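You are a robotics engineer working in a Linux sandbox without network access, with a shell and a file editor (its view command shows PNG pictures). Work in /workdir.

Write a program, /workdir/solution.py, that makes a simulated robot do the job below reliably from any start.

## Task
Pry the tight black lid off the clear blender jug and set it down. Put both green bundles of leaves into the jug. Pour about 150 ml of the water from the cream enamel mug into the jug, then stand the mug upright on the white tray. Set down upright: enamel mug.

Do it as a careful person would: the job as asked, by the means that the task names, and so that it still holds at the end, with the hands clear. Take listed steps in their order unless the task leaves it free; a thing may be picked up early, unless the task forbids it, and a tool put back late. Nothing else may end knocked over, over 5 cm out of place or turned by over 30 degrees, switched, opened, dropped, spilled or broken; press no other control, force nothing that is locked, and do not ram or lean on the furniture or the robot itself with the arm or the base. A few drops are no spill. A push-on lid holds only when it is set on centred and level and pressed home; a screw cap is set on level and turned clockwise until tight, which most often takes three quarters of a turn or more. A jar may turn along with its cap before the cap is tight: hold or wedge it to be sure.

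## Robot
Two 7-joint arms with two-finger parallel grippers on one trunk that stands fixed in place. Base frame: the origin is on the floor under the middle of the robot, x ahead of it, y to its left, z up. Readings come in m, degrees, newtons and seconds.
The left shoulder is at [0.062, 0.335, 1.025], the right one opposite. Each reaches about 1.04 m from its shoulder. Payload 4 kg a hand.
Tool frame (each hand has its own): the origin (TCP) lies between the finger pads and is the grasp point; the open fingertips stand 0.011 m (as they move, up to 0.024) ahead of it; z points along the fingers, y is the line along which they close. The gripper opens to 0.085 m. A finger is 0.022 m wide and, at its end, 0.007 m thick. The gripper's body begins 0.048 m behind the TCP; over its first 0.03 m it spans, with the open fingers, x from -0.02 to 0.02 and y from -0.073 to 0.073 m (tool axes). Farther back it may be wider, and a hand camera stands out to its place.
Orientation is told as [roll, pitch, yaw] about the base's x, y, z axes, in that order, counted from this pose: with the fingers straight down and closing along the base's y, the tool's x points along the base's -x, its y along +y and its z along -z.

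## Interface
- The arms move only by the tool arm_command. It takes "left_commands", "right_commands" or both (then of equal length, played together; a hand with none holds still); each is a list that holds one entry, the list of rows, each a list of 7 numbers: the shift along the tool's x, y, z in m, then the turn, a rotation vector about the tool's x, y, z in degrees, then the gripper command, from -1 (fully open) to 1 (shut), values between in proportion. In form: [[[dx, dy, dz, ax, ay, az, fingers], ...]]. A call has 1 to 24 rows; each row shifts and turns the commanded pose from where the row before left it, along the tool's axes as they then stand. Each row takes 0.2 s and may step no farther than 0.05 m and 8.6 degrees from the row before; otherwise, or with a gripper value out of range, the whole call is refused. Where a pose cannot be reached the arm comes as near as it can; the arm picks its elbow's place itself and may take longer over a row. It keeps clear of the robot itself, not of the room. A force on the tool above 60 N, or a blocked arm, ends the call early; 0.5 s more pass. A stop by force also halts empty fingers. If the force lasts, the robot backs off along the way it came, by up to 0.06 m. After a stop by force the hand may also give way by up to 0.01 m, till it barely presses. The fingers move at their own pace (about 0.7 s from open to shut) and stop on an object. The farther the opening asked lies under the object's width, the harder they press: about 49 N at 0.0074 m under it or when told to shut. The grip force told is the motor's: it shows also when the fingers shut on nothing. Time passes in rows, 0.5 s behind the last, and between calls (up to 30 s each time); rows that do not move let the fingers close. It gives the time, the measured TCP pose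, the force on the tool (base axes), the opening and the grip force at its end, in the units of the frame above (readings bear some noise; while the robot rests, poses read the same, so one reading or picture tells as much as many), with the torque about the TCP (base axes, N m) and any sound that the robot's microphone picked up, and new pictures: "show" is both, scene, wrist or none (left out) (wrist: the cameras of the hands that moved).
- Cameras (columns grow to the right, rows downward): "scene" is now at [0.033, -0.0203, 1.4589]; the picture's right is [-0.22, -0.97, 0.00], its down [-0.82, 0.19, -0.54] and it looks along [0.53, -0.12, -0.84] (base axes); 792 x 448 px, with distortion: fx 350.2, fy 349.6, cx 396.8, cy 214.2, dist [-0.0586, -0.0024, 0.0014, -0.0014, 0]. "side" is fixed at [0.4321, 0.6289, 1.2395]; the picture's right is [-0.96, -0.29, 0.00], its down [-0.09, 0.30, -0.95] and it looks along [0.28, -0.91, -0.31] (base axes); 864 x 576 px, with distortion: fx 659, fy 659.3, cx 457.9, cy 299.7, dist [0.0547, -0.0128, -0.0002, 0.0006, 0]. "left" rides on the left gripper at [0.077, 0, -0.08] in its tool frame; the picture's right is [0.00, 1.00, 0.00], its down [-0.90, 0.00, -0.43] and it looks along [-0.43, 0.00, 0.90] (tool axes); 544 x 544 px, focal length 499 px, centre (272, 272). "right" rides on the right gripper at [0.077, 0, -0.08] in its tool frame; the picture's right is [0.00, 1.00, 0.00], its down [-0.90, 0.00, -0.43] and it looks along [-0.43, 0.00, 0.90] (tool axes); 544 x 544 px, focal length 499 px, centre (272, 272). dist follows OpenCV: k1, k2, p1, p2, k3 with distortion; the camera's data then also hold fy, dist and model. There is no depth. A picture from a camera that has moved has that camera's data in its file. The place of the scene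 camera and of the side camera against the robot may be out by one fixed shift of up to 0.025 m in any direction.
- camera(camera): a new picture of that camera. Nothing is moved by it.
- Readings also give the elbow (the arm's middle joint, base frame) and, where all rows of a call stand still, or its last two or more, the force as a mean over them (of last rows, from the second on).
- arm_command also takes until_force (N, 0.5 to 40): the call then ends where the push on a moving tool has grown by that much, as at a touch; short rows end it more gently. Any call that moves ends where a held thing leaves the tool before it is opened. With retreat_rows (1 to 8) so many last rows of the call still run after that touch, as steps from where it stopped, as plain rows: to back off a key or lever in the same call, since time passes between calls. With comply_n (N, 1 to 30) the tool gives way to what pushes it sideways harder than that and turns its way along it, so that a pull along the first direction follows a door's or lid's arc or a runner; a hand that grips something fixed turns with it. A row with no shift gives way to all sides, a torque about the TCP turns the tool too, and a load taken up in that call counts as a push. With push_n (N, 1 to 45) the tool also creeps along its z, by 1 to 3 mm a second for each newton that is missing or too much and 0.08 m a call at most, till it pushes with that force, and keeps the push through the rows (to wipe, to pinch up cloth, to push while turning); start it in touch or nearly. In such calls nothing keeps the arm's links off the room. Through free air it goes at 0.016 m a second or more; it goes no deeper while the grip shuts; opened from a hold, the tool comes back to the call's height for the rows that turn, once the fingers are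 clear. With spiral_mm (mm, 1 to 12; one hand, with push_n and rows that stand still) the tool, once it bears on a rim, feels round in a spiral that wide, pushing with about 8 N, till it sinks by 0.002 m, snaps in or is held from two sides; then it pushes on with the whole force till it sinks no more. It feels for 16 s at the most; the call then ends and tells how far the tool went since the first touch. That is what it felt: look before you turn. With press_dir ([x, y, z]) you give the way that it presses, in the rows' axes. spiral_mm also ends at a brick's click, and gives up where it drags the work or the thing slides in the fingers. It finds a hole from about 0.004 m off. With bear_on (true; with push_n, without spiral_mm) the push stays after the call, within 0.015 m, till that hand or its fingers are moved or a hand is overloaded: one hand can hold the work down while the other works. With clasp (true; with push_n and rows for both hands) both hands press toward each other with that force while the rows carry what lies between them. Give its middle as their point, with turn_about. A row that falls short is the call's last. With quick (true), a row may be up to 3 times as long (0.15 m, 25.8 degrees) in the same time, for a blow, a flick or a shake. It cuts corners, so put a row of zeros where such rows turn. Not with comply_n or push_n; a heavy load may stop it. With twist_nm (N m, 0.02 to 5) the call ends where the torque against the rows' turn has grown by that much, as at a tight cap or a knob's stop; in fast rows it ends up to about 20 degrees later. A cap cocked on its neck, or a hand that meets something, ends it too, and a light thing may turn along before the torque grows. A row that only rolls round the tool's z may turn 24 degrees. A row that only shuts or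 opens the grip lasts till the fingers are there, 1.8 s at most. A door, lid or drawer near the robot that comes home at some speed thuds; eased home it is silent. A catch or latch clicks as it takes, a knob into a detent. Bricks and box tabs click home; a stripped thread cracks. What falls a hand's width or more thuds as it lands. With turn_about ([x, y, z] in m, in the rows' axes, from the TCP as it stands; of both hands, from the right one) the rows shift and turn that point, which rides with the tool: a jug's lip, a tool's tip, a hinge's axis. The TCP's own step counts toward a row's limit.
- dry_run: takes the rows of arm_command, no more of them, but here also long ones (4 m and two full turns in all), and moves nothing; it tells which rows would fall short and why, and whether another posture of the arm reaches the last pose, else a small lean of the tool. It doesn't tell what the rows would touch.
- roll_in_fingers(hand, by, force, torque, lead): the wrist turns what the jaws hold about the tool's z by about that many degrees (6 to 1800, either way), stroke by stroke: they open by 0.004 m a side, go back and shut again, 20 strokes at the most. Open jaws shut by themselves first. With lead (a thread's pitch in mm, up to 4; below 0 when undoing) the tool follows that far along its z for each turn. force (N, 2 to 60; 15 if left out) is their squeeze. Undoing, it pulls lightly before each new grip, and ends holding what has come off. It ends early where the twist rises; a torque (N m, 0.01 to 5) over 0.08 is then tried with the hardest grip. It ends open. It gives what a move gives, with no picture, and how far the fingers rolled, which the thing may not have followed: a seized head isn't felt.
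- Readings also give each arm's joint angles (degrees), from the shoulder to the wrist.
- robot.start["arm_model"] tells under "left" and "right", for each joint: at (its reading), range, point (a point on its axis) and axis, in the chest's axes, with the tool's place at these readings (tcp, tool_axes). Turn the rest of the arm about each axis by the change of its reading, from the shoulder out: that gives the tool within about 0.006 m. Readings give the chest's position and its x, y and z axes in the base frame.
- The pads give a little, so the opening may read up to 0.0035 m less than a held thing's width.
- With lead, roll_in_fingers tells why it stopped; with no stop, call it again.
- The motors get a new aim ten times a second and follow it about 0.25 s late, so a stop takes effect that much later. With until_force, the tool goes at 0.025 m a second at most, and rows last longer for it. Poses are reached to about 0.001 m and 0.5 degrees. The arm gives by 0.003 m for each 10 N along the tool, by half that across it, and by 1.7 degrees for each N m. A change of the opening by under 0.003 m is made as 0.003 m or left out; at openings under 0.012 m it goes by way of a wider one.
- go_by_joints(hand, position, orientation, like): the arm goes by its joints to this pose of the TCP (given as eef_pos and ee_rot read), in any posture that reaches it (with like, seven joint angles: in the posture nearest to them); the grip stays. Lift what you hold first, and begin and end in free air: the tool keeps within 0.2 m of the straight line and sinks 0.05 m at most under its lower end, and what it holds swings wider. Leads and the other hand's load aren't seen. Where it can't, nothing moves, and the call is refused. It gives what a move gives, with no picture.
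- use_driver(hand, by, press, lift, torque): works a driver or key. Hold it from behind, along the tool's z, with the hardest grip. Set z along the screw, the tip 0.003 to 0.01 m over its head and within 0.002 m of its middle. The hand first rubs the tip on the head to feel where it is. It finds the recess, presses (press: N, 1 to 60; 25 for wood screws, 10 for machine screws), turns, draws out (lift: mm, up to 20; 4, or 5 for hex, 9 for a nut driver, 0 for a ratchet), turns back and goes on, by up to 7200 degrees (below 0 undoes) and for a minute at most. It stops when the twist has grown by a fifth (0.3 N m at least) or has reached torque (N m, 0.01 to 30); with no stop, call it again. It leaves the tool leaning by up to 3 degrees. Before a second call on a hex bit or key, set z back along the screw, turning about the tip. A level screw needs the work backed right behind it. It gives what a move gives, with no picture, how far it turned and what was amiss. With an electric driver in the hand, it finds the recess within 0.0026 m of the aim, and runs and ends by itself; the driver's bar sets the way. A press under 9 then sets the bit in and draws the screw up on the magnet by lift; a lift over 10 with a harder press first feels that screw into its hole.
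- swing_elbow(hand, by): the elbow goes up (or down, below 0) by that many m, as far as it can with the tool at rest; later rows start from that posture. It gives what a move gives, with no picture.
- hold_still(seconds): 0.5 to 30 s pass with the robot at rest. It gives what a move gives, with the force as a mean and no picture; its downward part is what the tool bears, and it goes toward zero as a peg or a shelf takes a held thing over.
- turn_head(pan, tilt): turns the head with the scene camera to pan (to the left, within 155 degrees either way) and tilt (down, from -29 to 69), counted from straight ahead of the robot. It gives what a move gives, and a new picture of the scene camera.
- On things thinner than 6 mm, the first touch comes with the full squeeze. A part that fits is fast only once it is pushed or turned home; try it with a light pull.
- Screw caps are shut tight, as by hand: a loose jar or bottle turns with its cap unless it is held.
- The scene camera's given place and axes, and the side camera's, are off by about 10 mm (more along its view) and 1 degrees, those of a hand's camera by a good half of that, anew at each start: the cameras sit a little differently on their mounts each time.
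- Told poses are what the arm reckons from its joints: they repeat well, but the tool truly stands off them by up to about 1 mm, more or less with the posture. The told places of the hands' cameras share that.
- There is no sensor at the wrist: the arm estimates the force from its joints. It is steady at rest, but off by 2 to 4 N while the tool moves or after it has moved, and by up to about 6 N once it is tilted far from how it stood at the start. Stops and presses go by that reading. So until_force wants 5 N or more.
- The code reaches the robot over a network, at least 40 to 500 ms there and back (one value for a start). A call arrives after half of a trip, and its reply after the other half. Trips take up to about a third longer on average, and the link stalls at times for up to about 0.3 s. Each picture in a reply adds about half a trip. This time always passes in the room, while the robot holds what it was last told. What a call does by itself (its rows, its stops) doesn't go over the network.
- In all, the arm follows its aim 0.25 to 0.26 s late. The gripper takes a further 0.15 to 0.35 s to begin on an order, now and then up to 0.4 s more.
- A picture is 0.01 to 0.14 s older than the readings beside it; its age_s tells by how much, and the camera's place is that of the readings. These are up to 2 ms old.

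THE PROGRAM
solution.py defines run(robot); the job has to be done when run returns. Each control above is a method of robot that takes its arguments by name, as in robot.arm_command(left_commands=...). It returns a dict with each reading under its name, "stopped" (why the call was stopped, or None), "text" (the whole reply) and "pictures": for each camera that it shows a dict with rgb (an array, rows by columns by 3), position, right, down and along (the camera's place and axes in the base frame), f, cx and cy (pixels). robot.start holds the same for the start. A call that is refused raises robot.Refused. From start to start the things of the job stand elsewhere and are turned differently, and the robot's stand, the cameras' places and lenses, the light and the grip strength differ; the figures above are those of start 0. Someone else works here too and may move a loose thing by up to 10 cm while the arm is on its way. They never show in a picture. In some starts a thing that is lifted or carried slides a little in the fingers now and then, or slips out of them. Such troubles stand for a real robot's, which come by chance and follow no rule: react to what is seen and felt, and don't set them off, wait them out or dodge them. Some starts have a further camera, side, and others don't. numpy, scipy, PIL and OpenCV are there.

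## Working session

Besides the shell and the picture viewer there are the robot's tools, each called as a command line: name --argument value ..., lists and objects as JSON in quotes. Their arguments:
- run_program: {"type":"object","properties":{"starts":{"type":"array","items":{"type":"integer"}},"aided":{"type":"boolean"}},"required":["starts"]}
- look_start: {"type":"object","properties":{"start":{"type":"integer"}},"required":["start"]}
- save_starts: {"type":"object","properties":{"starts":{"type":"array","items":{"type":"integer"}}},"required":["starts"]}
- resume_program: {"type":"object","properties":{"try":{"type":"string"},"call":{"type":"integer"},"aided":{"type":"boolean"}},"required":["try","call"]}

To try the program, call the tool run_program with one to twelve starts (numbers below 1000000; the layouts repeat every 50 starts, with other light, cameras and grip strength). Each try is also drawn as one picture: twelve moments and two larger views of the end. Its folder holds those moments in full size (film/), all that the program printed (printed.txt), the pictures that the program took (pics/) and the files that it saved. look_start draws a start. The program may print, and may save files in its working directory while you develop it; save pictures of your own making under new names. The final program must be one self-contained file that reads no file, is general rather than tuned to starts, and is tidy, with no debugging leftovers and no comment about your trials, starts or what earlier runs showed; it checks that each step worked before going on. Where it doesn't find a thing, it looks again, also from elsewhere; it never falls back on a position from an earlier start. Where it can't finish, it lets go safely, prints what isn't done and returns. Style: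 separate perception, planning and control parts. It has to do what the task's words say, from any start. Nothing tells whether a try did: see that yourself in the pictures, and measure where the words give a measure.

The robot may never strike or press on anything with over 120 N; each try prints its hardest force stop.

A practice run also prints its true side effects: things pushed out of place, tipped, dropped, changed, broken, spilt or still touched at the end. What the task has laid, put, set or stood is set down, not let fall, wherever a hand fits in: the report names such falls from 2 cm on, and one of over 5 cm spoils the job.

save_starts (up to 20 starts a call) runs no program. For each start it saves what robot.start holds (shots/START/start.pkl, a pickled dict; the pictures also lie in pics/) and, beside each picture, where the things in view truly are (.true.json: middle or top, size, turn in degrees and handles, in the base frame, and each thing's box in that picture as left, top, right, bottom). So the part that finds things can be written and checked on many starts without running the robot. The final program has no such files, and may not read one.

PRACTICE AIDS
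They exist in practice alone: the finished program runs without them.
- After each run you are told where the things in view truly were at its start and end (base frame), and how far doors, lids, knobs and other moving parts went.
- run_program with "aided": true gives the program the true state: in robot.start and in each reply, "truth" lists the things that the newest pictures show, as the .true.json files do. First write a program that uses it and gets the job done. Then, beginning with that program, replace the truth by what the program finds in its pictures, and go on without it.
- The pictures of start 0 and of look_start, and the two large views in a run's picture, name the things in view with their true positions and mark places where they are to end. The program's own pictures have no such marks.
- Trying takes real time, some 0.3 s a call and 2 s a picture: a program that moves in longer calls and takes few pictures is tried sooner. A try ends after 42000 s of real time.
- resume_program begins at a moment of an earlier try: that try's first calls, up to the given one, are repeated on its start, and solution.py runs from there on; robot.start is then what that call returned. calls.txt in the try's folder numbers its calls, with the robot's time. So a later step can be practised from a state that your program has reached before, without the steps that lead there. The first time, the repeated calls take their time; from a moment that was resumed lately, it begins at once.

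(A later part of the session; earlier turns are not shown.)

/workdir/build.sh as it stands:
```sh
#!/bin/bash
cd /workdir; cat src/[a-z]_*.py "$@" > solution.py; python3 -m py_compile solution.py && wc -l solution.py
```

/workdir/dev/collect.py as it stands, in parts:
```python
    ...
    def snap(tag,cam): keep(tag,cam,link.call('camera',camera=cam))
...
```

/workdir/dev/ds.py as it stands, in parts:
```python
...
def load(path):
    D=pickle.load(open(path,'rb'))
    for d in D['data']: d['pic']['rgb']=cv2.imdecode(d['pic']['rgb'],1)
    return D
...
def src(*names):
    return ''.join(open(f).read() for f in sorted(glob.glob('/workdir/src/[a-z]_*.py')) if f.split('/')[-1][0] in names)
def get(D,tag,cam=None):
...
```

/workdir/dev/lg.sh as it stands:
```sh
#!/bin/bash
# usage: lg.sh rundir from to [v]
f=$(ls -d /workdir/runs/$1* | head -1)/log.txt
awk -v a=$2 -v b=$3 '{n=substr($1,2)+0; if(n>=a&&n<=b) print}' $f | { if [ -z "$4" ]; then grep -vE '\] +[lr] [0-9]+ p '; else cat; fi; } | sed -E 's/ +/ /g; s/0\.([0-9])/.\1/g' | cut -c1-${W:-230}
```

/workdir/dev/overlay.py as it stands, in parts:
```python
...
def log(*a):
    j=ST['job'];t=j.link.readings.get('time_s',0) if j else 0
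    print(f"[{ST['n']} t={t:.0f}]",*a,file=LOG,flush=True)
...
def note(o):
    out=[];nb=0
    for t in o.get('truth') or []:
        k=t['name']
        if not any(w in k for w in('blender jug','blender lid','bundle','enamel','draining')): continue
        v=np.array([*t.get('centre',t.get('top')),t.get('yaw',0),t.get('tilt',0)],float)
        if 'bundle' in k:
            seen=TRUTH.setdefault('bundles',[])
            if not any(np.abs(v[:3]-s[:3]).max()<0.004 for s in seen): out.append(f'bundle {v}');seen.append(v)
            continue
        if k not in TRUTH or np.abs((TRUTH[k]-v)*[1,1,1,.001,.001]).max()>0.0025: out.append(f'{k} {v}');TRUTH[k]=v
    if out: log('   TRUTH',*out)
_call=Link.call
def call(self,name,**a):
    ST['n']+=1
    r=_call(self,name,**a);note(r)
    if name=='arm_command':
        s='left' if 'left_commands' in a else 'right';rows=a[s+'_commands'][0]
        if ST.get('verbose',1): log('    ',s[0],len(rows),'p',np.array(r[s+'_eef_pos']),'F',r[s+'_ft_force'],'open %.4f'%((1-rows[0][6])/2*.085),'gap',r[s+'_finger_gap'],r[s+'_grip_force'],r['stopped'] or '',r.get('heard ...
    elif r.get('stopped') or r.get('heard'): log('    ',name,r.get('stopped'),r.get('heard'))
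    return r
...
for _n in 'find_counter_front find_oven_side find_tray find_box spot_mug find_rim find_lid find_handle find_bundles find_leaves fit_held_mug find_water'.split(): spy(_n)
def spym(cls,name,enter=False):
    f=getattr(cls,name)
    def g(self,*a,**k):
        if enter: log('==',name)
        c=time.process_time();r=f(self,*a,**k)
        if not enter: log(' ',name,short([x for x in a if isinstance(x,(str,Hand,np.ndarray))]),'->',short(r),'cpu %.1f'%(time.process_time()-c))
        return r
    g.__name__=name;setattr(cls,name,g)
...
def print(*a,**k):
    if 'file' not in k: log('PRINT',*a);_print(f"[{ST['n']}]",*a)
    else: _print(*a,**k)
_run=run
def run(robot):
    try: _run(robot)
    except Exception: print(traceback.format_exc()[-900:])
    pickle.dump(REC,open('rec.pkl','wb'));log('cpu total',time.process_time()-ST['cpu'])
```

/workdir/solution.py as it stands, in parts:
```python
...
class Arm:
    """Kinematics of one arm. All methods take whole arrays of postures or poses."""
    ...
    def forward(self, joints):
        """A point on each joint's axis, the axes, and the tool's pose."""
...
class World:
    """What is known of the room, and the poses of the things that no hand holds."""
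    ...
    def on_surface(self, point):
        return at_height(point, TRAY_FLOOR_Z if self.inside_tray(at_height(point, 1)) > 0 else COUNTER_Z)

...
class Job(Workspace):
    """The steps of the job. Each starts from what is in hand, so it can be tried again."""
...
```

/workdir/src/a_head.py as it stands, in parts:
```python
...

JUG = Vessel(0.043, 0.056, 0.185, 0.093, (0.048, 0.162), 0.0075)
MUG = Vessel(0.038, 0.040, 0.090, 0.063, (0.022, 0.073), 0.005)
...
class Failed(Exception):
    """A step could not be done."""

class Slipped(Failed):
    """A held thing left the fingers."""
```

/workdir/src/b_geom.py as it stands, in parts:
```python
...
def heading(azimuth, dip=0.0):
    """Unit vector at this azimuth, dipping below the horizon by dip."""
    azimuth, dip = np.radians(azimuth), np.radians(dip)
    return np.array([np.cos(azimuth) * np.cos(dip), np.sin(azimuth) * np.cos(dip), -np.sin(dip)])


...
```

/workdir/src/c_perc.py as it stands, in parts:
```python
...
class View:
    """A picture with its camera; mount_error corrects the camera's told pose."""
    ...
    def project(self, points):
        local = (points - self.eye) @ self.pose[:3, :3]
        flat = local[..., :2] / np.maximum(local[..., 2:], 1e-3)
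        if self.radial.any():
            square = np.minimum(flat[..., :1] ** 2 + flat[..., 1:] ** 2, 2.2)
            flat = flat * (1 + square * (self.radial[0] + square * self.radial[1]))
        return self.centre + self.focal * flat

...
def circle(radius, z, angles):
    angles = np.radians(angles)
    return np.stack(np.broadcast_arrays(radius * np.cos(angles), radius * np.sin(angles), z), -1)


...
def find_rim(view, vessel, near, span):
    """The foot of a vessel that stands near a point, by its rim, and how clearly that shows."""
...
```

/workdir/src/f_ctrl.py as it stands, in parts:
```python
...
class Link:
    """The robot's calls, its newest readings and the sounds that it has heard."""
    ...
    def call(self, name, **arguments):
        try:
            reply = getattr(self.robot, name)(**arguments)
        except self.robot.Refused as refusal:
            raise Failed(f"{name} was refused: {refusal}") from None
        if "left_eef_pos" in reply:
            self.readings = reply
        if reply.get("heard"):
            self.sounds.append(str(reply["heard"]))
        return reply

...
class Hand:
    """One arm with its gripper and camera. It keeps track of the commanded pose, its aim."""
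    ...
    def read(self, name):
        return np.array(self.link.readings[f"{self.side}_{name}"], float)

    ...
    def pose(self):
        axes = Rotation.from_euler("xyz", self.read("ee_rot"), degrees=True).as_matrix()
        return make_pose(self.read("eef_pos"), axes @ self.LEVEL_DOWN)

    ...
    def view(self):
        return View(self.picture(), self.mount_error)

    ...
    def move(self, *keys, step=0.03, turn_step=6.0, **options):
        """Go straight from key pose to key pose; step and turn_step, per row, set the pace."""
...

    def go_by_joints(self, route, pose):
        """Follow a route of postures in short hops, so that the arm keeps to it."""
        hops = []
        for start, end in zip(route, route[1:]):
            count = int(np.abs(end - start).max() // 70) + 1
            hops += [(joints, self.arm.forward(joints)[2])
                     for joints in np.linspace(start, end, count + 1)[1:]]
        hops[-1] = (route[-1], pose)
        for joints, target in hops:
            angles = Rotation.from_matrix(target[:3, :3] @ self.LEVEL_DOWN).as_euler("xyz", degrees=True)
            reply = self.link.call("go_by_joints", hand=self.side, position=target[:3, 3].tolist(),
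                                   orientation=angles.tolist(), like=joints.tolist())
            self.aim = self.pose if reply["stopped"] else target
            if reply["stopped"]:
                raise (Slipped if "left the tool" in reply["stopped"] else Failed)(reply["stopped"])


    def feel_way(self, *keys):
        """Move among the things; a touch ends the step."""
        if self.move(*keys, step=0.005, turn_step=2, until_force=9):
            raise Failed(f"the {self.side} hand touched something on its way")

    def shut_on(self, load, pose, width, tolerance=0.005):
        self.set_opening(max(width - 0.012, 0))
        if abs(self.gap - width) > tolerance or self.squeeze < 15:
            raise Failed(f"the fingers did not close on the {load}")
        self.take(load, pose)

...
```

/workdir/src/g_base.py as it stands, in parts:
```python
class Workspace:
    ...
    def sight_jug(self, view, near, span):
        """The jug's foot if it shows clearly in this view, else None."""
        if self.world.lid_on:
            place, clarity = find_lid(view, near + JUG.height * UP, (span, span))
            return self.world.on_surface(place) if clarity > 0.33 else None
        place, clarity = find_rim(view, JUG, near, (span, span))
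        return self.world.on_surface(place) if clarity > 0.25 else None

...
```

```bash
cd /workdir && python3 - <<'E'
import re
s=open('dev/overlay.py').read()
s=s.replace("""        if 'bundle' in k:""","""        if 'draining' in k: v[2]=0
        if 'bundle' in k:""")
open('dev/overlay.py','w').write(s)
E
cat > dev/rec.py <<'E'
import pickle,glob,cv2,numpy as np,sys,importlib.util,warnings
warnings.simplefilter('ignore')
np.set_printoptions(precision=4,suppress=True,linewidth=200)
def load_sol():
    src=''.join(open(f).read() for f in sorted(glob.glob('/workdir/src/[a-z]_*.py')))
    open('/tmp/sol_plain.py','w').write(src)
    sp=importlib.util.spec_from_file_location('sol_plain','/tmp/sol_plain.py');m=importlib.util.module_from_spec(sp);sys.modules['sol_plain']=m;sp.loader.exec_module(m);return m
S=load_sol()
def unpack(v):
    if isinstance(v,tuple) and len(v)==3 and isinstance(v[0],str) and v[0]=='VIEW':
        p,me=v[2];p=dict(p,rgb=cv2.imdecode(p['rgb'],1));w=S.View(p,me);w.n=v[1];w.raw=p['rgb'];return w
    if isinstance(v,str) and v in('JUG','MUG'): return getattr(S,v)
    if isinstance(v,list): return [unpack(x) for x in v]
    return v
def recs(pat,*names):
    for f in sorted(glob.glob(f'/workdir/runs/{pat}*/rec.pkl')):
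        for name,a,r,t in pickle.load(open(f,'rb')):
            if not names or name in names: yield f.split('/')[-2],name,unpack(a),r,t
def crop(view,pts,size=260,margin=20,draw=(),gain=1):
    px=view.project(np.asarray(pts));lo,hi=px.min(0)-margin,px.max(0)+margin;c=(lo+hi)/2;s=size/(hi-lo).max()
    M=np.array([[s,0,size/2-s*c[0]],[0,s,size/2-s*c[1]]])
    im=cv2.warpAffine(np.clip(view.raw*float(gain),0,255).astype(np.uint8)[...,::-1].copy(),M,(size,size),flags=cv2.INTER_CUBIC)
    for P,col in draw:
        for p in view.project(np.asarray(P)): 
            q=M@[*p,1];cv2.circle(im,(int(round(q[0])),int(round(q[1]))),1,col,-1)
    cv2.putText(im,str(view.n),(2,12),0,.45,(0,255,255),1);return im
def sheet(ims,cols,out='/workdir/dev/m1.jpg'):
    ims=list(ims)
    while len(ims)%cols: ims.append(np.zeros_like(ims[0]))
    cv2.imwrite(out,np.vstack([np.hstack(ims[i:i+cols]) for i in range(0,len(ims),cols)]),[1,90])
def axis(t,name='blender jug'):
    v=t[[k for k in t if name in k][0]];d=0.0235 if 'jug' in name else 0.014
    return v[:2]-d*S.heading(v[3])[:2],v[3]
E
cat > /tmp/a.py <<'E'
import sys;sys.path.insert(0,'/workdir/dev')
from rec import *
ims=[]
for run,name,a,r,t in recs('015','find_rim'):
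    v,ves,near,span=a
    if ves is S.JUG and v.n in(101,104,125,132,136,143):
        ring=S.circle(0.056,0.185,np.arange(0,360,30))+r[0]
        print(v.n,r,axis(t))
        ims.append(crop(v,ring,400,30 if v.n!=143 else 10,[(ring,(0,0,255))]))
sheet(ims,3)
E
python3 /tmp/a.py
```

```text
101 [array([ 0.6057, -0.2873,  0.76  ]), 0.25885677337646484] (array([ 0.6031, -0.2901]), np.float64(100.0))
104 [array([ 0.6047, -0.2891,  0.76  ]), 0.25223207473754883] (array([ 0.6031, -0.2901]), np.float64(100.0))
125 [array([ 0.6032, -0.2907,  0.76  ]), 0.25100645422935486] (array([ 0.6031, -0.2901]), np.float64(100.0))
132 [array([ 0.6039, -0.2898,  0.76  ]), 0.24868643283843994] (array([ 0.6031, -0.2901]), np.float64(100.0))
136 [array([ 0.6046, -0.2909,  0.76  ]), 0.23724359273910522] (array([ 0.6031, -0.2901]), np.float64(100.0))
143 [array([ 0.5794, -0.2979,  0.76  ]), 0.24014587700366974] (array([ 0.6031, -0.2901]), np.float64(100.0))
```

View /workdir/dev/m1.jpg

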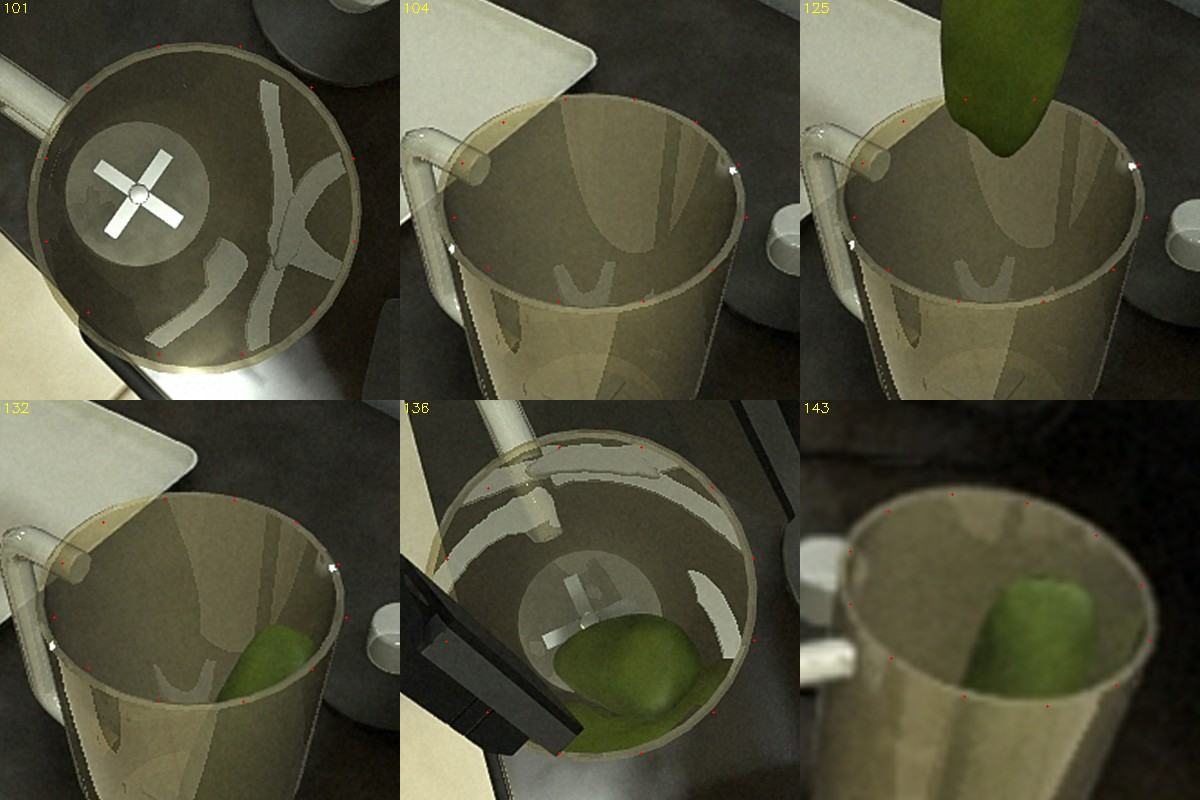

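```bash
cd /workdir && cat > /tmp/a.py <<'E'
import sys;sys.path.insert(0,'/workdir/dev')
from rec import *
from dataclasses import replace
R=[(a,r,t) for run,name,a,r,t in recs('015','find_rim') if a[1] is S.JUG]
print([a[0].n for a,r,t in R])
for h in (0.181,0.185,0.189):
  for rr in (0.057,0.058,0.059,0.060,0.061,0.062):
    for w in (0.003,):
        ves=replace(S.JUG,rim_r=rr,height=h,wall=w)
        o=[]
        for a,r,t in R:
            if a[0].n in(101,104,125,136):
                f,c=S.find_rim(a[0],ves,a[2],(0.012,0.012) if a[0].n!=101 else (.08,.08));o.append((*(1000*(f[:2]-axis(t)[0])).round(1),round(c,2)))
        print(h,rr,w,np.array(o).ravel())
E
python3 /tmp/a.py
```

```text
[101, 104, 125, 132, 136, 143, 147, 159, 163, 167, 171, 183, 187, 191, 195, 199, 203, 215]
0.181 0.057 0.003 [ 2.9   2.5   0.26  4.5   4.2   0.24  3.    2.5   0.24 -5.3  -0.5   0.18]
0.181 0.058 0.003 [-0.5   1.6   0.41  1.4   3.2   0.24  1.7   3.1   0.26  1.    2.3   0.23]
0.181 0.059 0.003 [-0.5   1.5   0.6   1.2   5.6   0.5   0.9   5.6   0.44 -0.7   2.    0.34]
0.181 0.06 0.003 [-0.7   1.5   0.6   0.7   6.1   0.51  0.8   5.7   0.44 -2.7   2.5   0.36]
0.181 0.061 0.003 [-3.    2.    0.37 -0.1   7.3   0.4   0.8   8.2   0.4  -2.7   2.1   0.32]
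0.181 0.062 0.003 [-4.1   3.    0.32 -0.6   8.2   0.33 -0.5   8.5   0.36 -5.6   1.5   0.21]
0.185 0.057 0.003 [-0.8   2.3   0.25 -1.3   0.3   0.23 -1.2   0.1   0.26 -8.1  -2.8   0.17]
0.185 0.058 0.003 [-0.8   2.1   0.6  -1.8   2.7   0.5  -2.    2.7   0.43 -0.1   1.7   0.33]
0.185 0.059 0.003 [-1.2   2.    0.6  -2.2   3.2   0.52 -2.1   2.8   0.44 -2.8   1.7   0.35]
0.185 0.06 0.003 [-3.1   2.2   0.38 -2.8   4.3   0.41 -2.1   5.2   0.4  -2.7   1.7   0.35]
0.185 0.061 0.003 [-4.5   3.6   0.33 -3.6   5.1   0.33 -3.6   5.7   0.36 -5.5   1.1   0.21]
0.185 0.062 0.003 [-4.7   4.7   0.27 -5.8   5.6   0.31 -4.3   6.6   0.34 -7.7  -7.4   0.15]
0.189 0.057 0.003 [-1.2   2.7   0.59 -4.7  -0.2   0.49 -4.8  -0.2   0.43 -0.1   1.6   0.32]
0.189 0.058 0.003 [-1.8   2.7   0.6  -5.1   0.3   0.52 -5.   -0.    0.44 -2.8   1.2   0.34]
0.189 0.059 0.003 [-1.6   2.8   0.49 -5.7   1.5   0.41 -5.    2.2   0.4  -2.8   1.5   0.36]
0.189 0.06 0.003 [-4.7   4.2   0.33 -6.5   2.1   0.33 -6.3   2.8   0.36 -3.5   2.1   0.2 ]
0.189 0.061 0.003 [-5.1   5.3   0.28 -8.6   2.7   0.31 -7.2   3.6   0.34 -9.   -9.4   0.16]
0.189 0.062 0.003 [-5.5   6.6   0.28 -9.3   2.    0.25 -8.8   3.3   0.27 -6.3  -9.5   0.17]
```

```bash
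cd /workdir && python3 - <<'E'
import json,glob,collections
d=collections.defaultdict(set)
for f in glob.glob('shots/*/pics/*scene*.true.json')+glob.glob('shots/*/*scene*.true.json'):
    j=json.load(open(f))
    for t in (j if isinstance(j,list) else j.get('things',[])):
        d[t['name']].add(tuple(t.get('size',[])))
for k,v in d.items(): print(k,len(v),sorted(v)[:3])
E
sed -i 's/JUG = Vessel(0.043, 0.056, 0.185/JUG = Vessel(0.043, 0.0585, 0.185/' src/a_head.py; cat runs/015_start9/printed.txt | head -30; tail -5 runs/015_start9/calls.txt; grep -n "" runs/015_start9/calls.txt | sed -n '128,133p' | cut -c1-200
```

```text
blender jug 1 [(0.165, 0.112, 0.185)]
pandan bundle 1 [(0.15, 0.05, 0.05)]
enamel cup 1 [(0.108, 0.08, 0.09)]
draining tray 1 [(0.222, 0.362)]
pandan tea box 1 [(0.1, 0.06, 0.055)]
blender lid 1 [(0.122, 0.122, 0.036)]
blender rotor 1 [()]
oven door 1 [()]
[178] load_bundle: the open jug does not show from the side
[210] load_bundle: the open jug does not show from the side
[229] load_bundle: go_by_joints was refused: it found no way there; nothing moved
[229] Not done: load_bundle
224 513.8 s arm_command
225 515.1 s arm_command
226 516.5 s arm_command
227 518.2 s arm_command
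228 521.2 s arm_command
128:128 263.1 s arm_command
129:129 264.2 s hold_still
130:130 267.6 s arm_command
131:131 268.5 s go_by_joints
132:132 268.6 s camera
133:133 271.3 s go_by_joints
```

```bash
cd /workdir && awk '{n=substr($1,2)+0; if(n>=216&&n<=230) print}' /tmp/l.txt | sed -E 's/draining tray \[[^]]*\]//g' | grep -vE 'TRUTH *$' | sed -E 's/ +/ /g; s/0\.([0-9])/.\1/g' | cut -c1-260; cat dev/xlib.py | head -60
```

```text
[216 t=497] l 1 p [.2399 .9002 1.0802] F [.4, 1.1, 1.1] open .0850 gap .0853 .2 
[218 t=503] travel [left, a place to look from] -> plan c=.11 [P(.618,.250,.978 x@-15 z@-15/64)] q=[ 6. 22. -0. 99. -7. 33. 14.] None cpu .0
[219 t=503] find_bundles [view219, [.675 .235 .785], [.2, .2]] -> [[.675 .234 5. ]]
[220 t=504] l 1 p [.6176 .2502 .9781] F [-.8, .2, .8] open .0560 gap .0564 .1 
[221 t=508] travel [left, a bundle] -> plan c=1.66 [P(.591,.227,.877 x@5 z@5/48), P(.621,.229,.793 x@5 z@5/48)] q=[ 20. 30. -1. 124. -53. -21. 31.] [P(.675,.234,.785 x@5 z@0/nan), P(.035,-.000,.043 x@-0 z@-0/48)] cpu .1
[222 t=508] find_bundles [view222, [.675 .234 .785], [.15, .15]] -> [[.675 .233 4. ]]
[223 t=512] l 18 p [.6204 .2291 .7924] F [-1.4, -.9, 1.1] open .0560 gap .0564 .0 
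[224 t=514] l 1 p [.6204 .2293 .7923] F [-1.4, -1.3, 1.3] open .0528 gap .053 .1 
[225 t=515] l 1 p [.6204 .2293 .7923] F [-1.3, -1.2, 1.2] open .0496 gap .0493 .1 
[226 t=516] l 1 p [.6204 .2293 .7924] F [-1.5, -1.2, 1.4] open .0464 gap .0469 1.2 
[227 t=518] l 1 p [.6203 .2292 .7927] F [-1.5, -1.0, 1.3] open .0432 gap .0452 9.2 
[228 t=521] TRUTH bundle [ .643 .23 .911 -173. 17. ] 
[228 t=521] l 12 p [.591 .2268 .917 ] F [-1.8, 1.2, .4] open .0432 gap .0452 9.3 
[229 t=521] PRINT load_bundle: go_by_joints was refused: it found no way there; nothing moved
[229 t=521] == recover
[229 t=521] PRINT Not done: load_bundle
[229 t=521] cpu total 31.423180434999995
import numpy as np, json, time, os
from scipy.spatial.transform import Rotation as Rot
R0=np.diag([-1.,1,-1])
def rpy2R(r): return Rot.from_euler('xyz',r,degrees=True).as_matrix()@R0
def R2rpy(R): return Rot.from_matrix(R@R0).as_euler('xyz',degrees=True)
def rot(axis,deg):
    a=np.array(axis,float); return Rot.from_rotvec(a/np.linalg.norm(a)*np.radians(deg)).as_matrix()
def toolR(z,y):
    z=np.array(z,float);z/=np.linalg.norm(z);y=np.array(y,float);y-=z*(y@z);y/=np.linalg.norm(y)
    return np.column_stack([np.cross(y,z),y,z])
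class X:
    def __init__(s,robot):
        s.r=robot;s.last=robot.start;s.g={'left':-1,'right':-1};s.truth=robot.start.get('truth')
        for h in s.g:
            if s.last[h+'_grip_force']>5: s.g[h]=1
    def pose(s,h): return np.array(s.last[h+'_eef_pos']),rpy2R(s.last[h+'_ee_rot'])
    def upd(s,o,tag=''):
        if 'left_eef_pos' in o: s.last=o
        if o.get('truth'): s.truth=o['truth']
        return o
    def rep(s,h,tag=''):
        o=s.last
        print(f"[{tag}] t={o['time_s']} {h} p={o[h+'_eef_pos']} r={o[h+'_ee_rot']} F={o[h+'_ft_force']} T={o[h+'_ft_torque']} gap={o[h+'_finger_gap']} gf={o[h+'_grip_force']} q={o[h+'_joint angles']} stop={o['stopped']}")
    def thing(s,n,k=0):
        T=s.truth['things'] if isinstance(s.truth,dict) else s.truth
        return [t for t in T if n in t['name']][k]
    def rows(s,p0,Ra,p1,Rb,g,step=0.03,ang=7):
        rv=Rot.from_matrix(Ra.T@Rb).as_rotvec()
        n=max(1,int(np.ceil(max(np.linalg.norm(p1-p0)/step,np.degrees(np.linalg.norm(rv))/ang))))
        out=[];R=Ra
        for i in range(n):
            out.append(list(R.T@(p1-p0)/n)+list(np.degrees(rv/n))+[g]);R=R@Rot.from_rotvec(rv/n).as_matrix()
        return [[float(v) for v in r] for r in out]
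    def move(s,h,p=None,R=None,g=None,step=0.03,ang=7,show=None,**kw):
        p0,Ra=s.pose(h)
        p=p0 if p is None else np.array(p,float);R=Ra if R is None else R
        if g is not None: s.g[h]=g
        rows=s.rows(p0,Ra,p,R,s.g[h],step,ang)
        for i in range(0,len(rows),24):
            a=dict(kw)
            if show and i+24>=len(rows): a['show']=show
            o=s.upd(s.r.arm_command(**{h+'_commands':[rows[i:i+24]]},**a))
            if o['stopped']: break
        return o
    def shift(s,h,d,**kw): return s.move(h,s.pose(h)[0]+np.array(d),**kw)
    def grip(s,h,gap,**kw):
        s.g[h]=float(np.clip(1-2*gap/0.085,-1,1))
        return s.upd(s.r.arm_command(**{h+'_commands':[[[0,0,0,0,0,0,s.g[h]]]]},**kw))
    def cam(s,c): return s.upd(s.r.camera(camera=c))
    def joints(s,h,p,R,like=None):
        a={} if like is None else {'like':[float(v) for v in like]}
        return s.upd(s.r.go_by_joints(hand=h,position=[float(v) for v in p],orientation=[float(v) for v in R2rpy(R)],**a))
def dirv(az,el):
    a,e=np.radians([az,el]);return np.array([np.cos(a)*np.cos(e),np.sin(a)*np.cos(e),-np.sin(e)])
def hz(az,el):
    return toolR(dirv(az,el),dirv(az-90,0))

class Kin:
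    def __init__(s,robot,h):
        m=robot.start['arm_model'][h] if hasattr(robot,'start') else robot['arm_model'][h]
```

```bash
cd /workdir && python3 - <<'E'
s=open('src/f_ctrl.py').read()
a=s.index('    def go_by_joints(self, route, pose):');b=s.index('    def feel_way(self')
s=s[:a]+'''    def go_by_joints(self, route, pose):
        """Follow a route of postures to a pose."""
        for joints in route[1:-1]:
            self.hop(joints, self.arm.forward(joints)[2])
        self.hop(route[-1], pose)

    def hop(self, joints, pose):
        """Go to a posture; the way is halved while it is long or bent, or the robot refuses it."""
        way = np.linspace(self.joints, joints, 9)
        tools, swing = self.arm.forward(way)[2], np.abs(way[-1] - way[0]).max()
        if swing < 90 and tools[:, 2, 3].min() > tools[[0, -1], 2, 3].min() - 0.03:
            angles = Rotation.from_matrix(pose[:3, :3] @ self.LEVEL_DOWN).as_euler("xyz", degrees=True)
            try:
                stop = self.link.call("go_by_joints", hand=self.side, position=pose[:3, 3].tolist(),
                                      orientation=angles.tolist(), like=joints.tolist())["stopped"]
            except Refused:
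                if swing < 20:
                    return self.move(pose)
            else:
                self.aim = self.pose if stop else pose
                if stop:
                    raise (Slipped if "left the tool" in stop else Failed)(stop)
                return
        self.hop(way[4], tools[4])
        self.hop(joints, pose)

'''+s[b:]
s=s.replace('raise Failed(f"{name} was refused: {refusal}") from None','raise Refused(f"{name} was refused: {refusal}") from None')
open('src/f_ctrl.py','w').write(s)
s=open('src/a_head.py').read()
s=s.replace('''class Slipped(Failed):''','''class Refused(Failed):
    """The robot did not take a call."""


class Slipped(Failed):''')
open('src/a_head.py','w').write(s)
s=open('dev/overlay.py').read()
s=s.replace('''    ST['n']+=1
    r=_call(self,name,**a);note(r)
''','''    try: r=_call(self,name,**a)
    except Refused as e:
        h=a.get('hand');log('    REFUSED',e,h and self.readings[h+'_joint angles'],h and np.round(a['like']),h and self.readings[h+'_eef_pos'],h and np.round(a['position'],3));raise
    ST['n']+=1;note(r)
''')
s=s.replace('''        if enter: log('==',name)
''','''        if enter: log('==',name);snapshot(self,name)
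''')
s=s.replace('''def spym(cls''','''SNAP=[]
def snapshot(job,name):
    import copy
    hands={h.side:({k:v for k,v in h.__dict__.items() if k not in('link','arm')},h.arm.__dict__) for h in(job.left,job.right)}
    rest={k:v for k,v in job.__dict__.items() if k not in('link','left','right','world')}
    SNAP.append((ST['n'],name,pickle.dumps((hands,job.world.__dict__,rest,TRUTH))))
def restore(robot,blob):
    hands,world,rest,truth=pickle.loads(blob);TRUTH.update(truth)
    job=Job.__new__(Job);job.link=Link(robot);job.__dict__.update(rest);job.world=World();job.world.__dict__.update(world)
    for side,(d,arm) in hands.items():
        h=Hand.__new__(Hand);h.__dict__.update(d);h.link=job.link;h.arm=Arm.__new__(Arm);h.arm.__dict__.update(arm);setattr(job,side,h)
    ST['job']=job;return job
def spym(cls''')
s=s.replace('''    try: _run(robot)
''','''    try:
        if 'RESUME' in globals():
            ST['n']=RESUME[0];experiment(restore(robot,RESUME[1]))
        else: _run(robot)
''')
s=s.replace("pickle.dump(REC,open('rec.pkl','wb'));","pickle.dump(REC,open('rec.pkl','wb'));pickle.dump(SNAP,open('snap.pkl','wb'));")
open('dev/overlay.py','w').write(s)
E
cat > dev/resume.py <<'E'
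# usage: resume.py RUN call expfile  -> builds solution.py
import sys,glob,pickle,subprocess
d=glob.glob(f'/workdir/runs/{sys.argv[1]}*')[0];S=pickle.load(open(d+'/snap.pkl','rb'))
if len(sys.argv)<3: print([(n,k) for n,k,_ in S]);sys.exit()
n=int(sys.argv[2]);blob=[b for m,k,b in S if m==n][0]
open('/tmp/res.py','w').write(f'\nRESUME=({n},{blob!r})\n'+open(sys.argv[3]).read())
subprocess.run(['/workdir/build.sh','dev/overlay.py','/tmp/res.py']);print(d.split('/')[-1],n)
E
python3 - <<'E'
s=open('/workdir/src/g_base.py').read()
s=s.replace("return self.world.on_surface(place) if clarity > 0.25 else None","return self.world.on_surface(place) if clarity > 0.22 else None")
open('/workdir/src/g_base.py','w').write(s)
E
./build.sh dev/overlay.py
```

```text
2035 solution.py
```

run_program --starts '[9,0,2,4,16]' --aided true

```text
start 9: the program ran to its end; ended at 534 s after 240 calls; force stops 0; side effects: spilled 9 ml or g; something was spilt; picture: runs/016_start9/film.png
truly, at the start (base frame, m): blender jug middle [0.635, -0.24, 0.853], turned 61.0 degrees; pandan bundle middle [0.673, 0.232, 0.787], turned -172.0 degrees; pandan bundle middle [0.678, 0.172, 0.783], turned -164.0 degrees; enamel cup middle [0.582, 0.41, 0.805], turned 94.0 degrees; draining tray top [0.691, 0.096, 0.764], turned -172.0 degrees; blender lid middle [0.623, -0.261, 0.963], turned 61.0 degrees; pandan tea box middle [0.655, -0.515, 1.197], turned 0.0 degrees; blender rotor middle [0.623, -0.261, 0.783], turned to 0.0 degrees (shut 0.0, open 360.0)
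truly, at the end (base frame, m): blender jug middle [0.636, -0.234, 0.853], turned 56.0 degrees; pandan bundle middle [0.63, -0.233, 0.849], turned 119.0 degrees; pandan bundle middle [0.599, -0.27, 0.855], turned -109.0 degrees; enamel cup middle [0.703, 0.169, 0.809], turned 51.0 degrees; draining tray top [0.691, 0.096, 0.764], turned -172.0 degrees; oven timer middle [0.585, -0.978, 0.9], turned to 0.0 degrees (shut 0.0, open 270.0); oven door middle [0.608, -0.696, 0.981], turned to 0.0 degrees (shut 0.0, open 88.0)
truly, parts that move: blender rotor turns from 0 (shut) to 360 (open) degrees: 0 at the start, -0.5 to 0.1 on the way, -0.5 at the end; oven door turns from 0 (shut) to 88 (open) degrees: 0 at the start, 0 to 0 on the way, 0 at the end; waffle maker lid turns from 0 (shut) to 95 (open) degrees: -0 at the start, -0 to -0 on the way, -0 at the end; oven timer turns from 0 (shut) to 270 (open) degrees: 0 at the start, 0 to 0 on the way, 0 at the end; sideboard top drawer slides from 0 (shut) to 280 (open) mm: 0 at the start, 0 to 0 on the way, 0 at the end; waffle maker socket switch turns from -7 (shut) to 7 (open) degrees: -7 at the start, -7 to -7 on the way, -7 at the end; oven socket switch turns from -7 (shut) to 7 (open) degrees: 7 at the start, 7 to 7 on the way, 7 at the end; far sideboard door turns from 0 (shut) to 92 (open) degrees: 0 at the start, 0 to 0 on the way, 0 at the end
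[204] Poured about 145 ml.

start 0: the program ran to its end; ended at 353 s after 170 calls; force stops 0; side effects: blender jug was pushed out of place; picture: runs/016_start0/film.png
truly, at the start (base frame, m): blender jug middle [0.616, -0.455, 0.853], turned -33.0 degrees; pandan bundle middle [0.804, 0.024, 0.787], turned -176.0 degrees; pandan bundle middle [0.806, -0.036, 0.783], turned -168.0 degrees; enamel cup middle [0.596, 0.069, 0.805], turned 178.0 degrees; draining tray top [0.814, -0.113, 0.764], turned -176.0 degrees; blender lid middle [0.596, -0.442, 0.963], turned -33.0 degrees; pandan tea box middle [0.655, -0.615, 1.197], turned 0.0 degrees
truly, at the end (base frame, m): blender jug middle [0.599, -0.199, 0.853], turned 91.0 degrees; pandan bundle middle [0.608, -0.211, 0.844], turned 96.0 degrees; pandan bundle middle [0.75, -0.224, 0.783], turned -104.0 degrees; enamel cup middle [0.596, 0.069, 0.805], turned 178.0 degrees; draining tray top [0.814, -0.113, 0.764], turned -176.0 degrees; oven heat dial middle [0.585, -1.078, 1.03], turned to 0.0 degrees (shut 0.0, open 270.0); oven door middle [0.608, -0.796, 0.981], turned to 0.0 degrees (shut 0.0, open 88.0); oven timer middle [0.585, -1.078, 0.9], turned to 0.0 degrees (shut 0.0, open 270.0)
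truly, parts that move: blender rotor turns from 0 (shut) to 360 (open) degrees: -0 at the start, -3.4 to -0 on the way, -3.4 at the end; oven door turns from 0 (shut) to 88 (open) degrees: 0 at the start, 0 to 0 on the way, 0 at the end; oven heat dial turns from 0 (shut) to 270 (open) degrees: 0 at the start, 0 to 0 on the way, 0 at the end; oven timer turns from 0 (shut) to 270 (open) degrees: 0 at the start, 0 to 0 on the way, 0 at the end; waffle maker lid turns from 0 (shut) to 95 (open) degrees: -0 at the start, -0 to -0 on the way, -0 at the end; sideboard top drawer slides from 0 (shut) to 280 (open) mm: 0 at the start, 0 to 0 on the way, 0 at the end; waffle maker socket switch turns from -7 (shut) to 7 (open) degrees: -7 at the start, -7 to -7 on the way, -7 at the end; oven socket switch turns from -7 (shut) to 7 (open) degrees: 7 at the start, 7 to 7 on the way, 7 at the end
[119] load_bundle: stopped (left hand): the held thing left the tool; the commanded pose is now the measured one
[154] load_bundle: the bundle was not found
[162] load_bundle: the bundle was not found
[170] load_bundle: the bundle was not found
[170] Not done: load_bundle

start 2: the program ran to its end; ended at 367 s after 174 calls; force stops 0; side effects: blender jug was pushed out of place; draining tray was pushed out of place; picture: runs/016_start2/film.png
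truly, at the start (base frame, m): blender jug middle [0.857, -0.468, 0.853], turned 91.0 degrees; pandan bundle middle [0.732, 0.008, 0.787], turned -163.0 degrees; pandan bundle middle [0.747, -0.05, 0.783], turned -155.0 degrees; enamel cup middle [0.684, 0.152, 0.805], turned 0.0 degrees; draining tray top [0.772, -0.123, 0.764], turned -163.0 degrees
truly, at the end (base frame, m): blender jug middle [0.718, -0.17, 0.853], turned 151.0 degrees; pandan bundle middle [0.672, 0.194, 0.787], turned -161.0 degrees; pandan bundle middle [0.685, 0.143, 0.783], turned -148.0 degrees; enamel cup middle [0.648, 0.266, 0.805], turned -11.0 degrees; draining tray top [0.7, 0.051, 0.764], turned -169.0 degrees; draining tray middle [0.7, 0.051, 0.768], turned -169.0 degrees; wooden tray middle [0.816, 0.347, 0.795], turned -7.0 degrees; pandan tea box middle [0.705, -0.615, 1.197], turned 0.0 degrees; blender lid middle [0.655, -0.414, 0.778], turned 151.0 degrees; blender rotor middle [0.738, -0.182, 0.783], turned to -0.0 degrees (shut 0.0, open 360.0); sideboard top drawer middle [0.744, -0.075, 0.587], slid to 0.0 (shut 0.0, open 0.28); waffle maker cord middle [0.948, -0.519, 0.942]
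truly, parts that move: oven door turns from 0 (shut) to 88 (open) degrees: 0 at the start, 0 to 0 on the way, 0 at the end; oven heat dial turns from 0 (shut) to 270 (open) degrees: 0 at the start, 0 to 0 on the way, 0 at the end; waffle maker socket switch turns from -7 (shut) to 7 (open) degrees: -7 at the start, -7 to -7 on the way, -7 at the end; oven socket switch turns from -7 (shut) to 7 (open) degrees: 7 at the start, 7 to 7 on the way, 7 at the end; waffle maker lid turns from 0 (shut) to 95 (open) degrees: -0 at the start, -0 to -0 on the way, -0 at the end; blender rotor turns from 0 (shut) to 360 (open) degrees: 0 at the start, 0 to 0 on the way, -0 at the end; sideboard top drawer slides from 0 (shut) to 280 (open) mm: 0 at the start, 0 to 0 on the way, 0 at the end
[147] load_bundle: the bundle is not where it was
[160] load_bundle: it slipped out of the fingers
[173] load_bundle: the left hand touched something on its way
[174] Not done: load_bundle

start 4: the program ran to its end; ended at 425 s after 202 calls; force stops 0; side effects: blender jug was pushed out of place; picture: runs/016_start4/film.png
truly, at the start (base frame, m): blender jug middle [0.722, -0.35, 0.853], turned 63.0 degrees; pandan bundle middle [0.833, 0.035, 0.787], turned 100.0 degrees; pandan bundle middle [0.774, 0.027, 0.783], turned 108.0 degrees; enamel cup middle [0.789, 0.25, 0.805], turned -84.0 degrees; draining tray top [0.698, 0.011, 0.764], turned 100.0 degrees; pandan tea box middle [0.655, -0.615, 1.197], turned 0.0 degrees; oven door middle [0.608, -0.796, 0.981], turned to 0.0 degrees (shut 0.0, open 88.0)
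truly, at the end (base frame, m): blender jug middle [0.589, -0.222, 0.853], turned 103.0 degrees; pandan bundle middle [0.836, 0.04, 0.789], turned 72.0 degrees; pandan bundle middle [0.619, -0.258, 0.854], turned 14.0 degrees; enamel cup middle [0.789, 0.25, 0.805], turned -84.0 degrees; draining tray top [0.698, 0.011, 0.764], turned 100.0 degrees; draining tray middle [0.698, 0.011, 0.768], turned 100.0 degrees; blender lid middle [0.81, -0.237, 0.778], turned 103.0 degrees; blender rotor middle [0.594, -0.245, 0.783], turned to -0.6 degrees (shut 0.0, open 360.0); oven heat dial middle [0.585, -1.078, 1.03], turned to 0.0 degrees (shut 0.0, open 270.0); sideboard top drawer middle [0.694, -0.075, 0.587], slid to 0.0 (shut 0.0, open 0.28); oven door middle [0.608, -0.796, 0.981], turned to 0.0 degrees (shut 0.0, open 88.0); waffle maker plug middle [0.968, -0.35, 0.901], turned -90.0 degrees; oven timer middle [0.585, -1.078, 0.9], turned to 0.0 degrees (shut 0.0, open 270.0); waffle maker socket switch middle [0.97, -0.381, 0.926], turned to -7.0 degrees (shut -7.0, open 7.0)
truly, parts that move: oven door turns from 0 (shut) to 88 (open) degrees: 0 at the start, 0 to 0 on the way, 0 at the end; oven heat dial turns from 0 (shut) to 270 (open) degrees: 0 at the start, 0 to 0 on the way, 0 at the end; oven timer turns from 0 (shut) to 270 (open) degrees: 0 at the start, 0 to 0 on the way, 0 at the end; waffle maker lid turns from 0 (shut) to 95 (open) degrees: -0 at the start, -0 to -0 on the way, -0 at the end; blender rotor turns from 0 (shut) to 360 (open) degrees: -0 at the start, -0.6 to -0 on the way, -0.6 at the end; waffle maker socket switch turns from -7 (shut) to 7 (open) degrees: -7 at the start, -7 to -7 on the way, -7 at the end; oven socket switch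 turns from -7 (shut) to 7 (open) degrees: 7 at the start, 7 to 7 on the way, 7 at the end; sideboard top drawer slides from 0 (shut) to 280 (open) mm: 0 at the start, 0 to 0 on the way, 0 at the end
[150] load_bundle: it slipped out of the fingers
[174] load_bundle: it slipped out of the fingers
[201] load_bundle: stopped (left hand): the held thing left the tool; the commanded pose is now the measured one
[202] Not done: load_bundle

start 16: the program ran to its end; ended at 343 s after 180 calls; force stops 0; side effects: pandan bundle broken; pandan bundle broken; blender jug was pushed out of place; picture: runs/016_start16/film.png
truly, at the start (base frame, m): blender jug middle [0.71, -0.507, 0.853], turned 8.0 degrees; pandan bundle middle [0.675, -0.021, 0.787], turned 168.0 degrees; pandan bundle middle [0.66, -0.079, 0.783], turned 176.0 degrees; enamel cup middle [0.634, 0.125, 0.805], turned 0.0 degrees; draining tray top [0.646, -0.155, 0.764], turned 168.0 degrees; pandan tea box middle [0.655, -0.615, 1.197], turned 0.0 degrees; blender lid middle [0.687, -0.51, 0.964], turned 8.0 degrees
truly, at the end (base frame, m): blender jug middle [0.592, -0.221, 0.857], turned 89.0 degrees; pandan bundle middle [0.676, -0.018, 0.787], turned 167.0 degrees; pandan bundle middle [0.661, -0.078, 0.783], turned 174.0 degrees; enamel cup middle [0.634, 0.125, 0.805], turned 0.0 degrees; draining tray top [0.646, -0.155, 0.764], turned 168.0 degrees; draining tray middle [0.646, -0.155, 0.768], turned 168.0 degrees; blender rotor middle [0.592, -0.244, 0.787], turned to -0.0 degrees (shut 0.0, open 360.0); sideboard top drawer middle [0.694, -0.075, 0.587], slid to 0.0 (shut 0.0, open 0.28); pandan tea box middle [0.655, -0.615, 1.197], turned 0.0 degrees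; blender lid middle [0.808, -0.327, 0.778], turned 87.0 degrees; wooden tray middle [0.76, 0.28, 0.795], turned 0.0 degrees
truly, parts that move: oven door turns from 0 (shut) to 88 (open) degrees: 0 at the start, 0 to 0 on the way, 0 at the end; waffle maker lid turns from 0 (shut) to 95 (open) degrees: -0 at the start, -0 to -0 on the way, -0 at the end; oven heat dial turns from 0 (shut) to 270 (open) degrees: 0 at the start, 0 to 0 on the way, 0 at the end; oven timer turns from 0 (shut) to 270 (open) degrees: 0 at the start, 0 to 0 on the way, 0 at the end; blender rotor turns from 0 (shut) to 360 (open) degrees: 0 at the start, 0 to 0 on the way, -0 at the end; oven socket switch turns from -7 (shut) to 7 (open) degrees: 7 at the start, 7 to 7 on the way, 7 at the end; waffle maker socket switch turns from -7 (shut) to 7 (open) degrees: -7 at the start, -7 to -7 on the way, -7 at the end; sideboard top drawer slides from 0 (shut) to 280 (open) mm: 0 at the start, 0 to 0 on the way, 0 at the end
[139] load_bundle: it slipped out of the fingers
[161] load_bundle: it slipped out of the fingers
[179] load_bundle: it slipped out of the fingers
[180] Not done: load_bundle
```

```bash
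cd /workdir; W=200 dev/lg.sh 016_start0 95 125 v | grep -v "find_rim\|find_handle"
```

```text
[95 t=189] find_lid [view95, [ .755 -.393 .76 ], [.03, .03]] -> [[ .755 -.3922 .76 ], .6146]
[96 t=190] r 1 p [ .717 -.4038 .8746] F [-.6, .3, .9] open .0850 gap .0852 .1 
[97 t=193] travel [right, a place to look from] -> plan c=.12 [P(.555,-.261,1.123 x@45 z@45/64)] q=[ -4. 12. 0. 85. -22. 67. 55.] None cpu .0
[98 t=193] == load_bundle
[99 t=199] travel [right, a place to look from] -> plan c=.39 [P(.449,-.371,1.097 x@45 z@45/24)] q=[-52. 11. 0. 123. -68. 79. 133.] None cpu .0
[100 t=199] == take_bundle
[101 t=201] l 1 p [ .5673 -.0602 .8769] F [-2.2, .4, 4.8] open .0850 gap .0852 .1 
[104 t=210] travel [left, a place to look from] -> plan c=.23 [P(.750,.010,.978 x@-15 z@-15/64)] q=[ 27. 48. -0. 51. 7. 55. -14.] None cpu .6
[105 t=210] find_bundles [view105, [ .8075 -.0055 .785 ], [.2, .2]] -> [[ .8095 -.0355 8. ], [.8055 .0245 2. ]]
[106 t=212] l 1 p [.7501 .0099 .9776] F [-1.6, .8, 1.9] open .0560 gap .0561 .2 
[107 t=215] travel [left, a bundle] -> plan c=1.05 [P(.726,-.047,.877 x@8 z@8/48), P(.755,-.043,.793 x@8 z@8/48)] q=[ 55. 57. 30. 67. 14. 33. -62.] [P(.810,-.035,.785 x@8 z@0/-90), P(.035,.000,.043 x@
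[108 t=215] find_bundles [view108, [ .8095 -.0355 .785 ], [.15, .15]] -> [[ .8085 -.0365 9. ], [.8085 .0285 0. ]]
[109 t=220] l 18 p [ .7552 -.0426 .7919] F [-1.1, .5, 3.9] open .0560 gap .0561 .1 
[110 t=221] l 1 p [ .755 -.0428 .792 ] F [-1.2, .5, 3.9] open .0528 gap .0531 .1 
[111 t=222] l 1 p [ .7549 -.0428 .792 ] F [-1.2, .5, 3.9] open .0496 gap .0501 .0 
[112 t=224] l 1 p [ .7549 -.0428 .792 ] F [-1.2, .6, 3.8] open .0464 gap .0459 .1 
[113 t=225] l 1 p [ .7549 -.0428 .792 ] F [-1.1, .5, 3.8] open .0432 gap .0432 .1 
[114 t=226] l 1 p [ .7549 -.0428 .7921] F [-1.2, .5, 4.0] open .0400 gap .0411 3.7 
[115 t=227] l 1 p [ .7549 -.0428 .7921] F [-1.2, .7, 4.0] open .0419 gap .0411 3.0 
[116 t=228] l 1 p [ .7549 -.0428 .7921] F [-1.2, .6, 4.1] open .0384 gap .0399 7.7 
[117 t=231] TRUTH bundle [ .777 -.039 .907 -170. 35. ]
[117 t=231] l 12 p [ .7257 -.0476 .9166] F [-.5, .1, 2.7] open .0384 gap .0399 7.4 
[118 t=234] TRUTH bundle [ .759 -.09 .971 -155. 77. ]
[119 t=237] TRUTH bundle [ .75 -.224 .783 -104. 35. ]
[119 t=237] go_by_joints stopped (left hand): the held thing left the tool; the commanded pose is now the measured one thud
[119 t=237] PRINT load_bundle: stopped (left hand): the held thing left the tool; the commanded pose is now the measured one
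[119 t=237] == recover
[120 t=238] l 1 p [ .6759 -.1601 1.1001] F [-.8, .6, 3.3] open .0581 gap .0588 .0 
[120 t=238] == load_bundle
[121 t=239] travel [right, a place to look from] -> plan c=.19 [P(.451,-.369,1.097 x@45 z@45/24)] q=[-52. 11. 0. 123. -68. 79. 133.] None cpu .0
[122 t=239] == take_bundle
[123 t=241] l 1 p [ .6759 -.1601 1.1002] F [-.8, .5, 3.3] open .0850 gap .0849 .1 
[124 t=246] travel [left, a place to look from] -> plan c=.14 [P(.746,.025,.978 x@0 z@0/64)] q=[ 29. 49. -0. 50. 15. 59. -34.] None cpu .0
[125 t=246] find_bundles [view125, [.8055 .0245 .785 ], [.2, .2]] -> [[.8065 .0235 1. ]]
```

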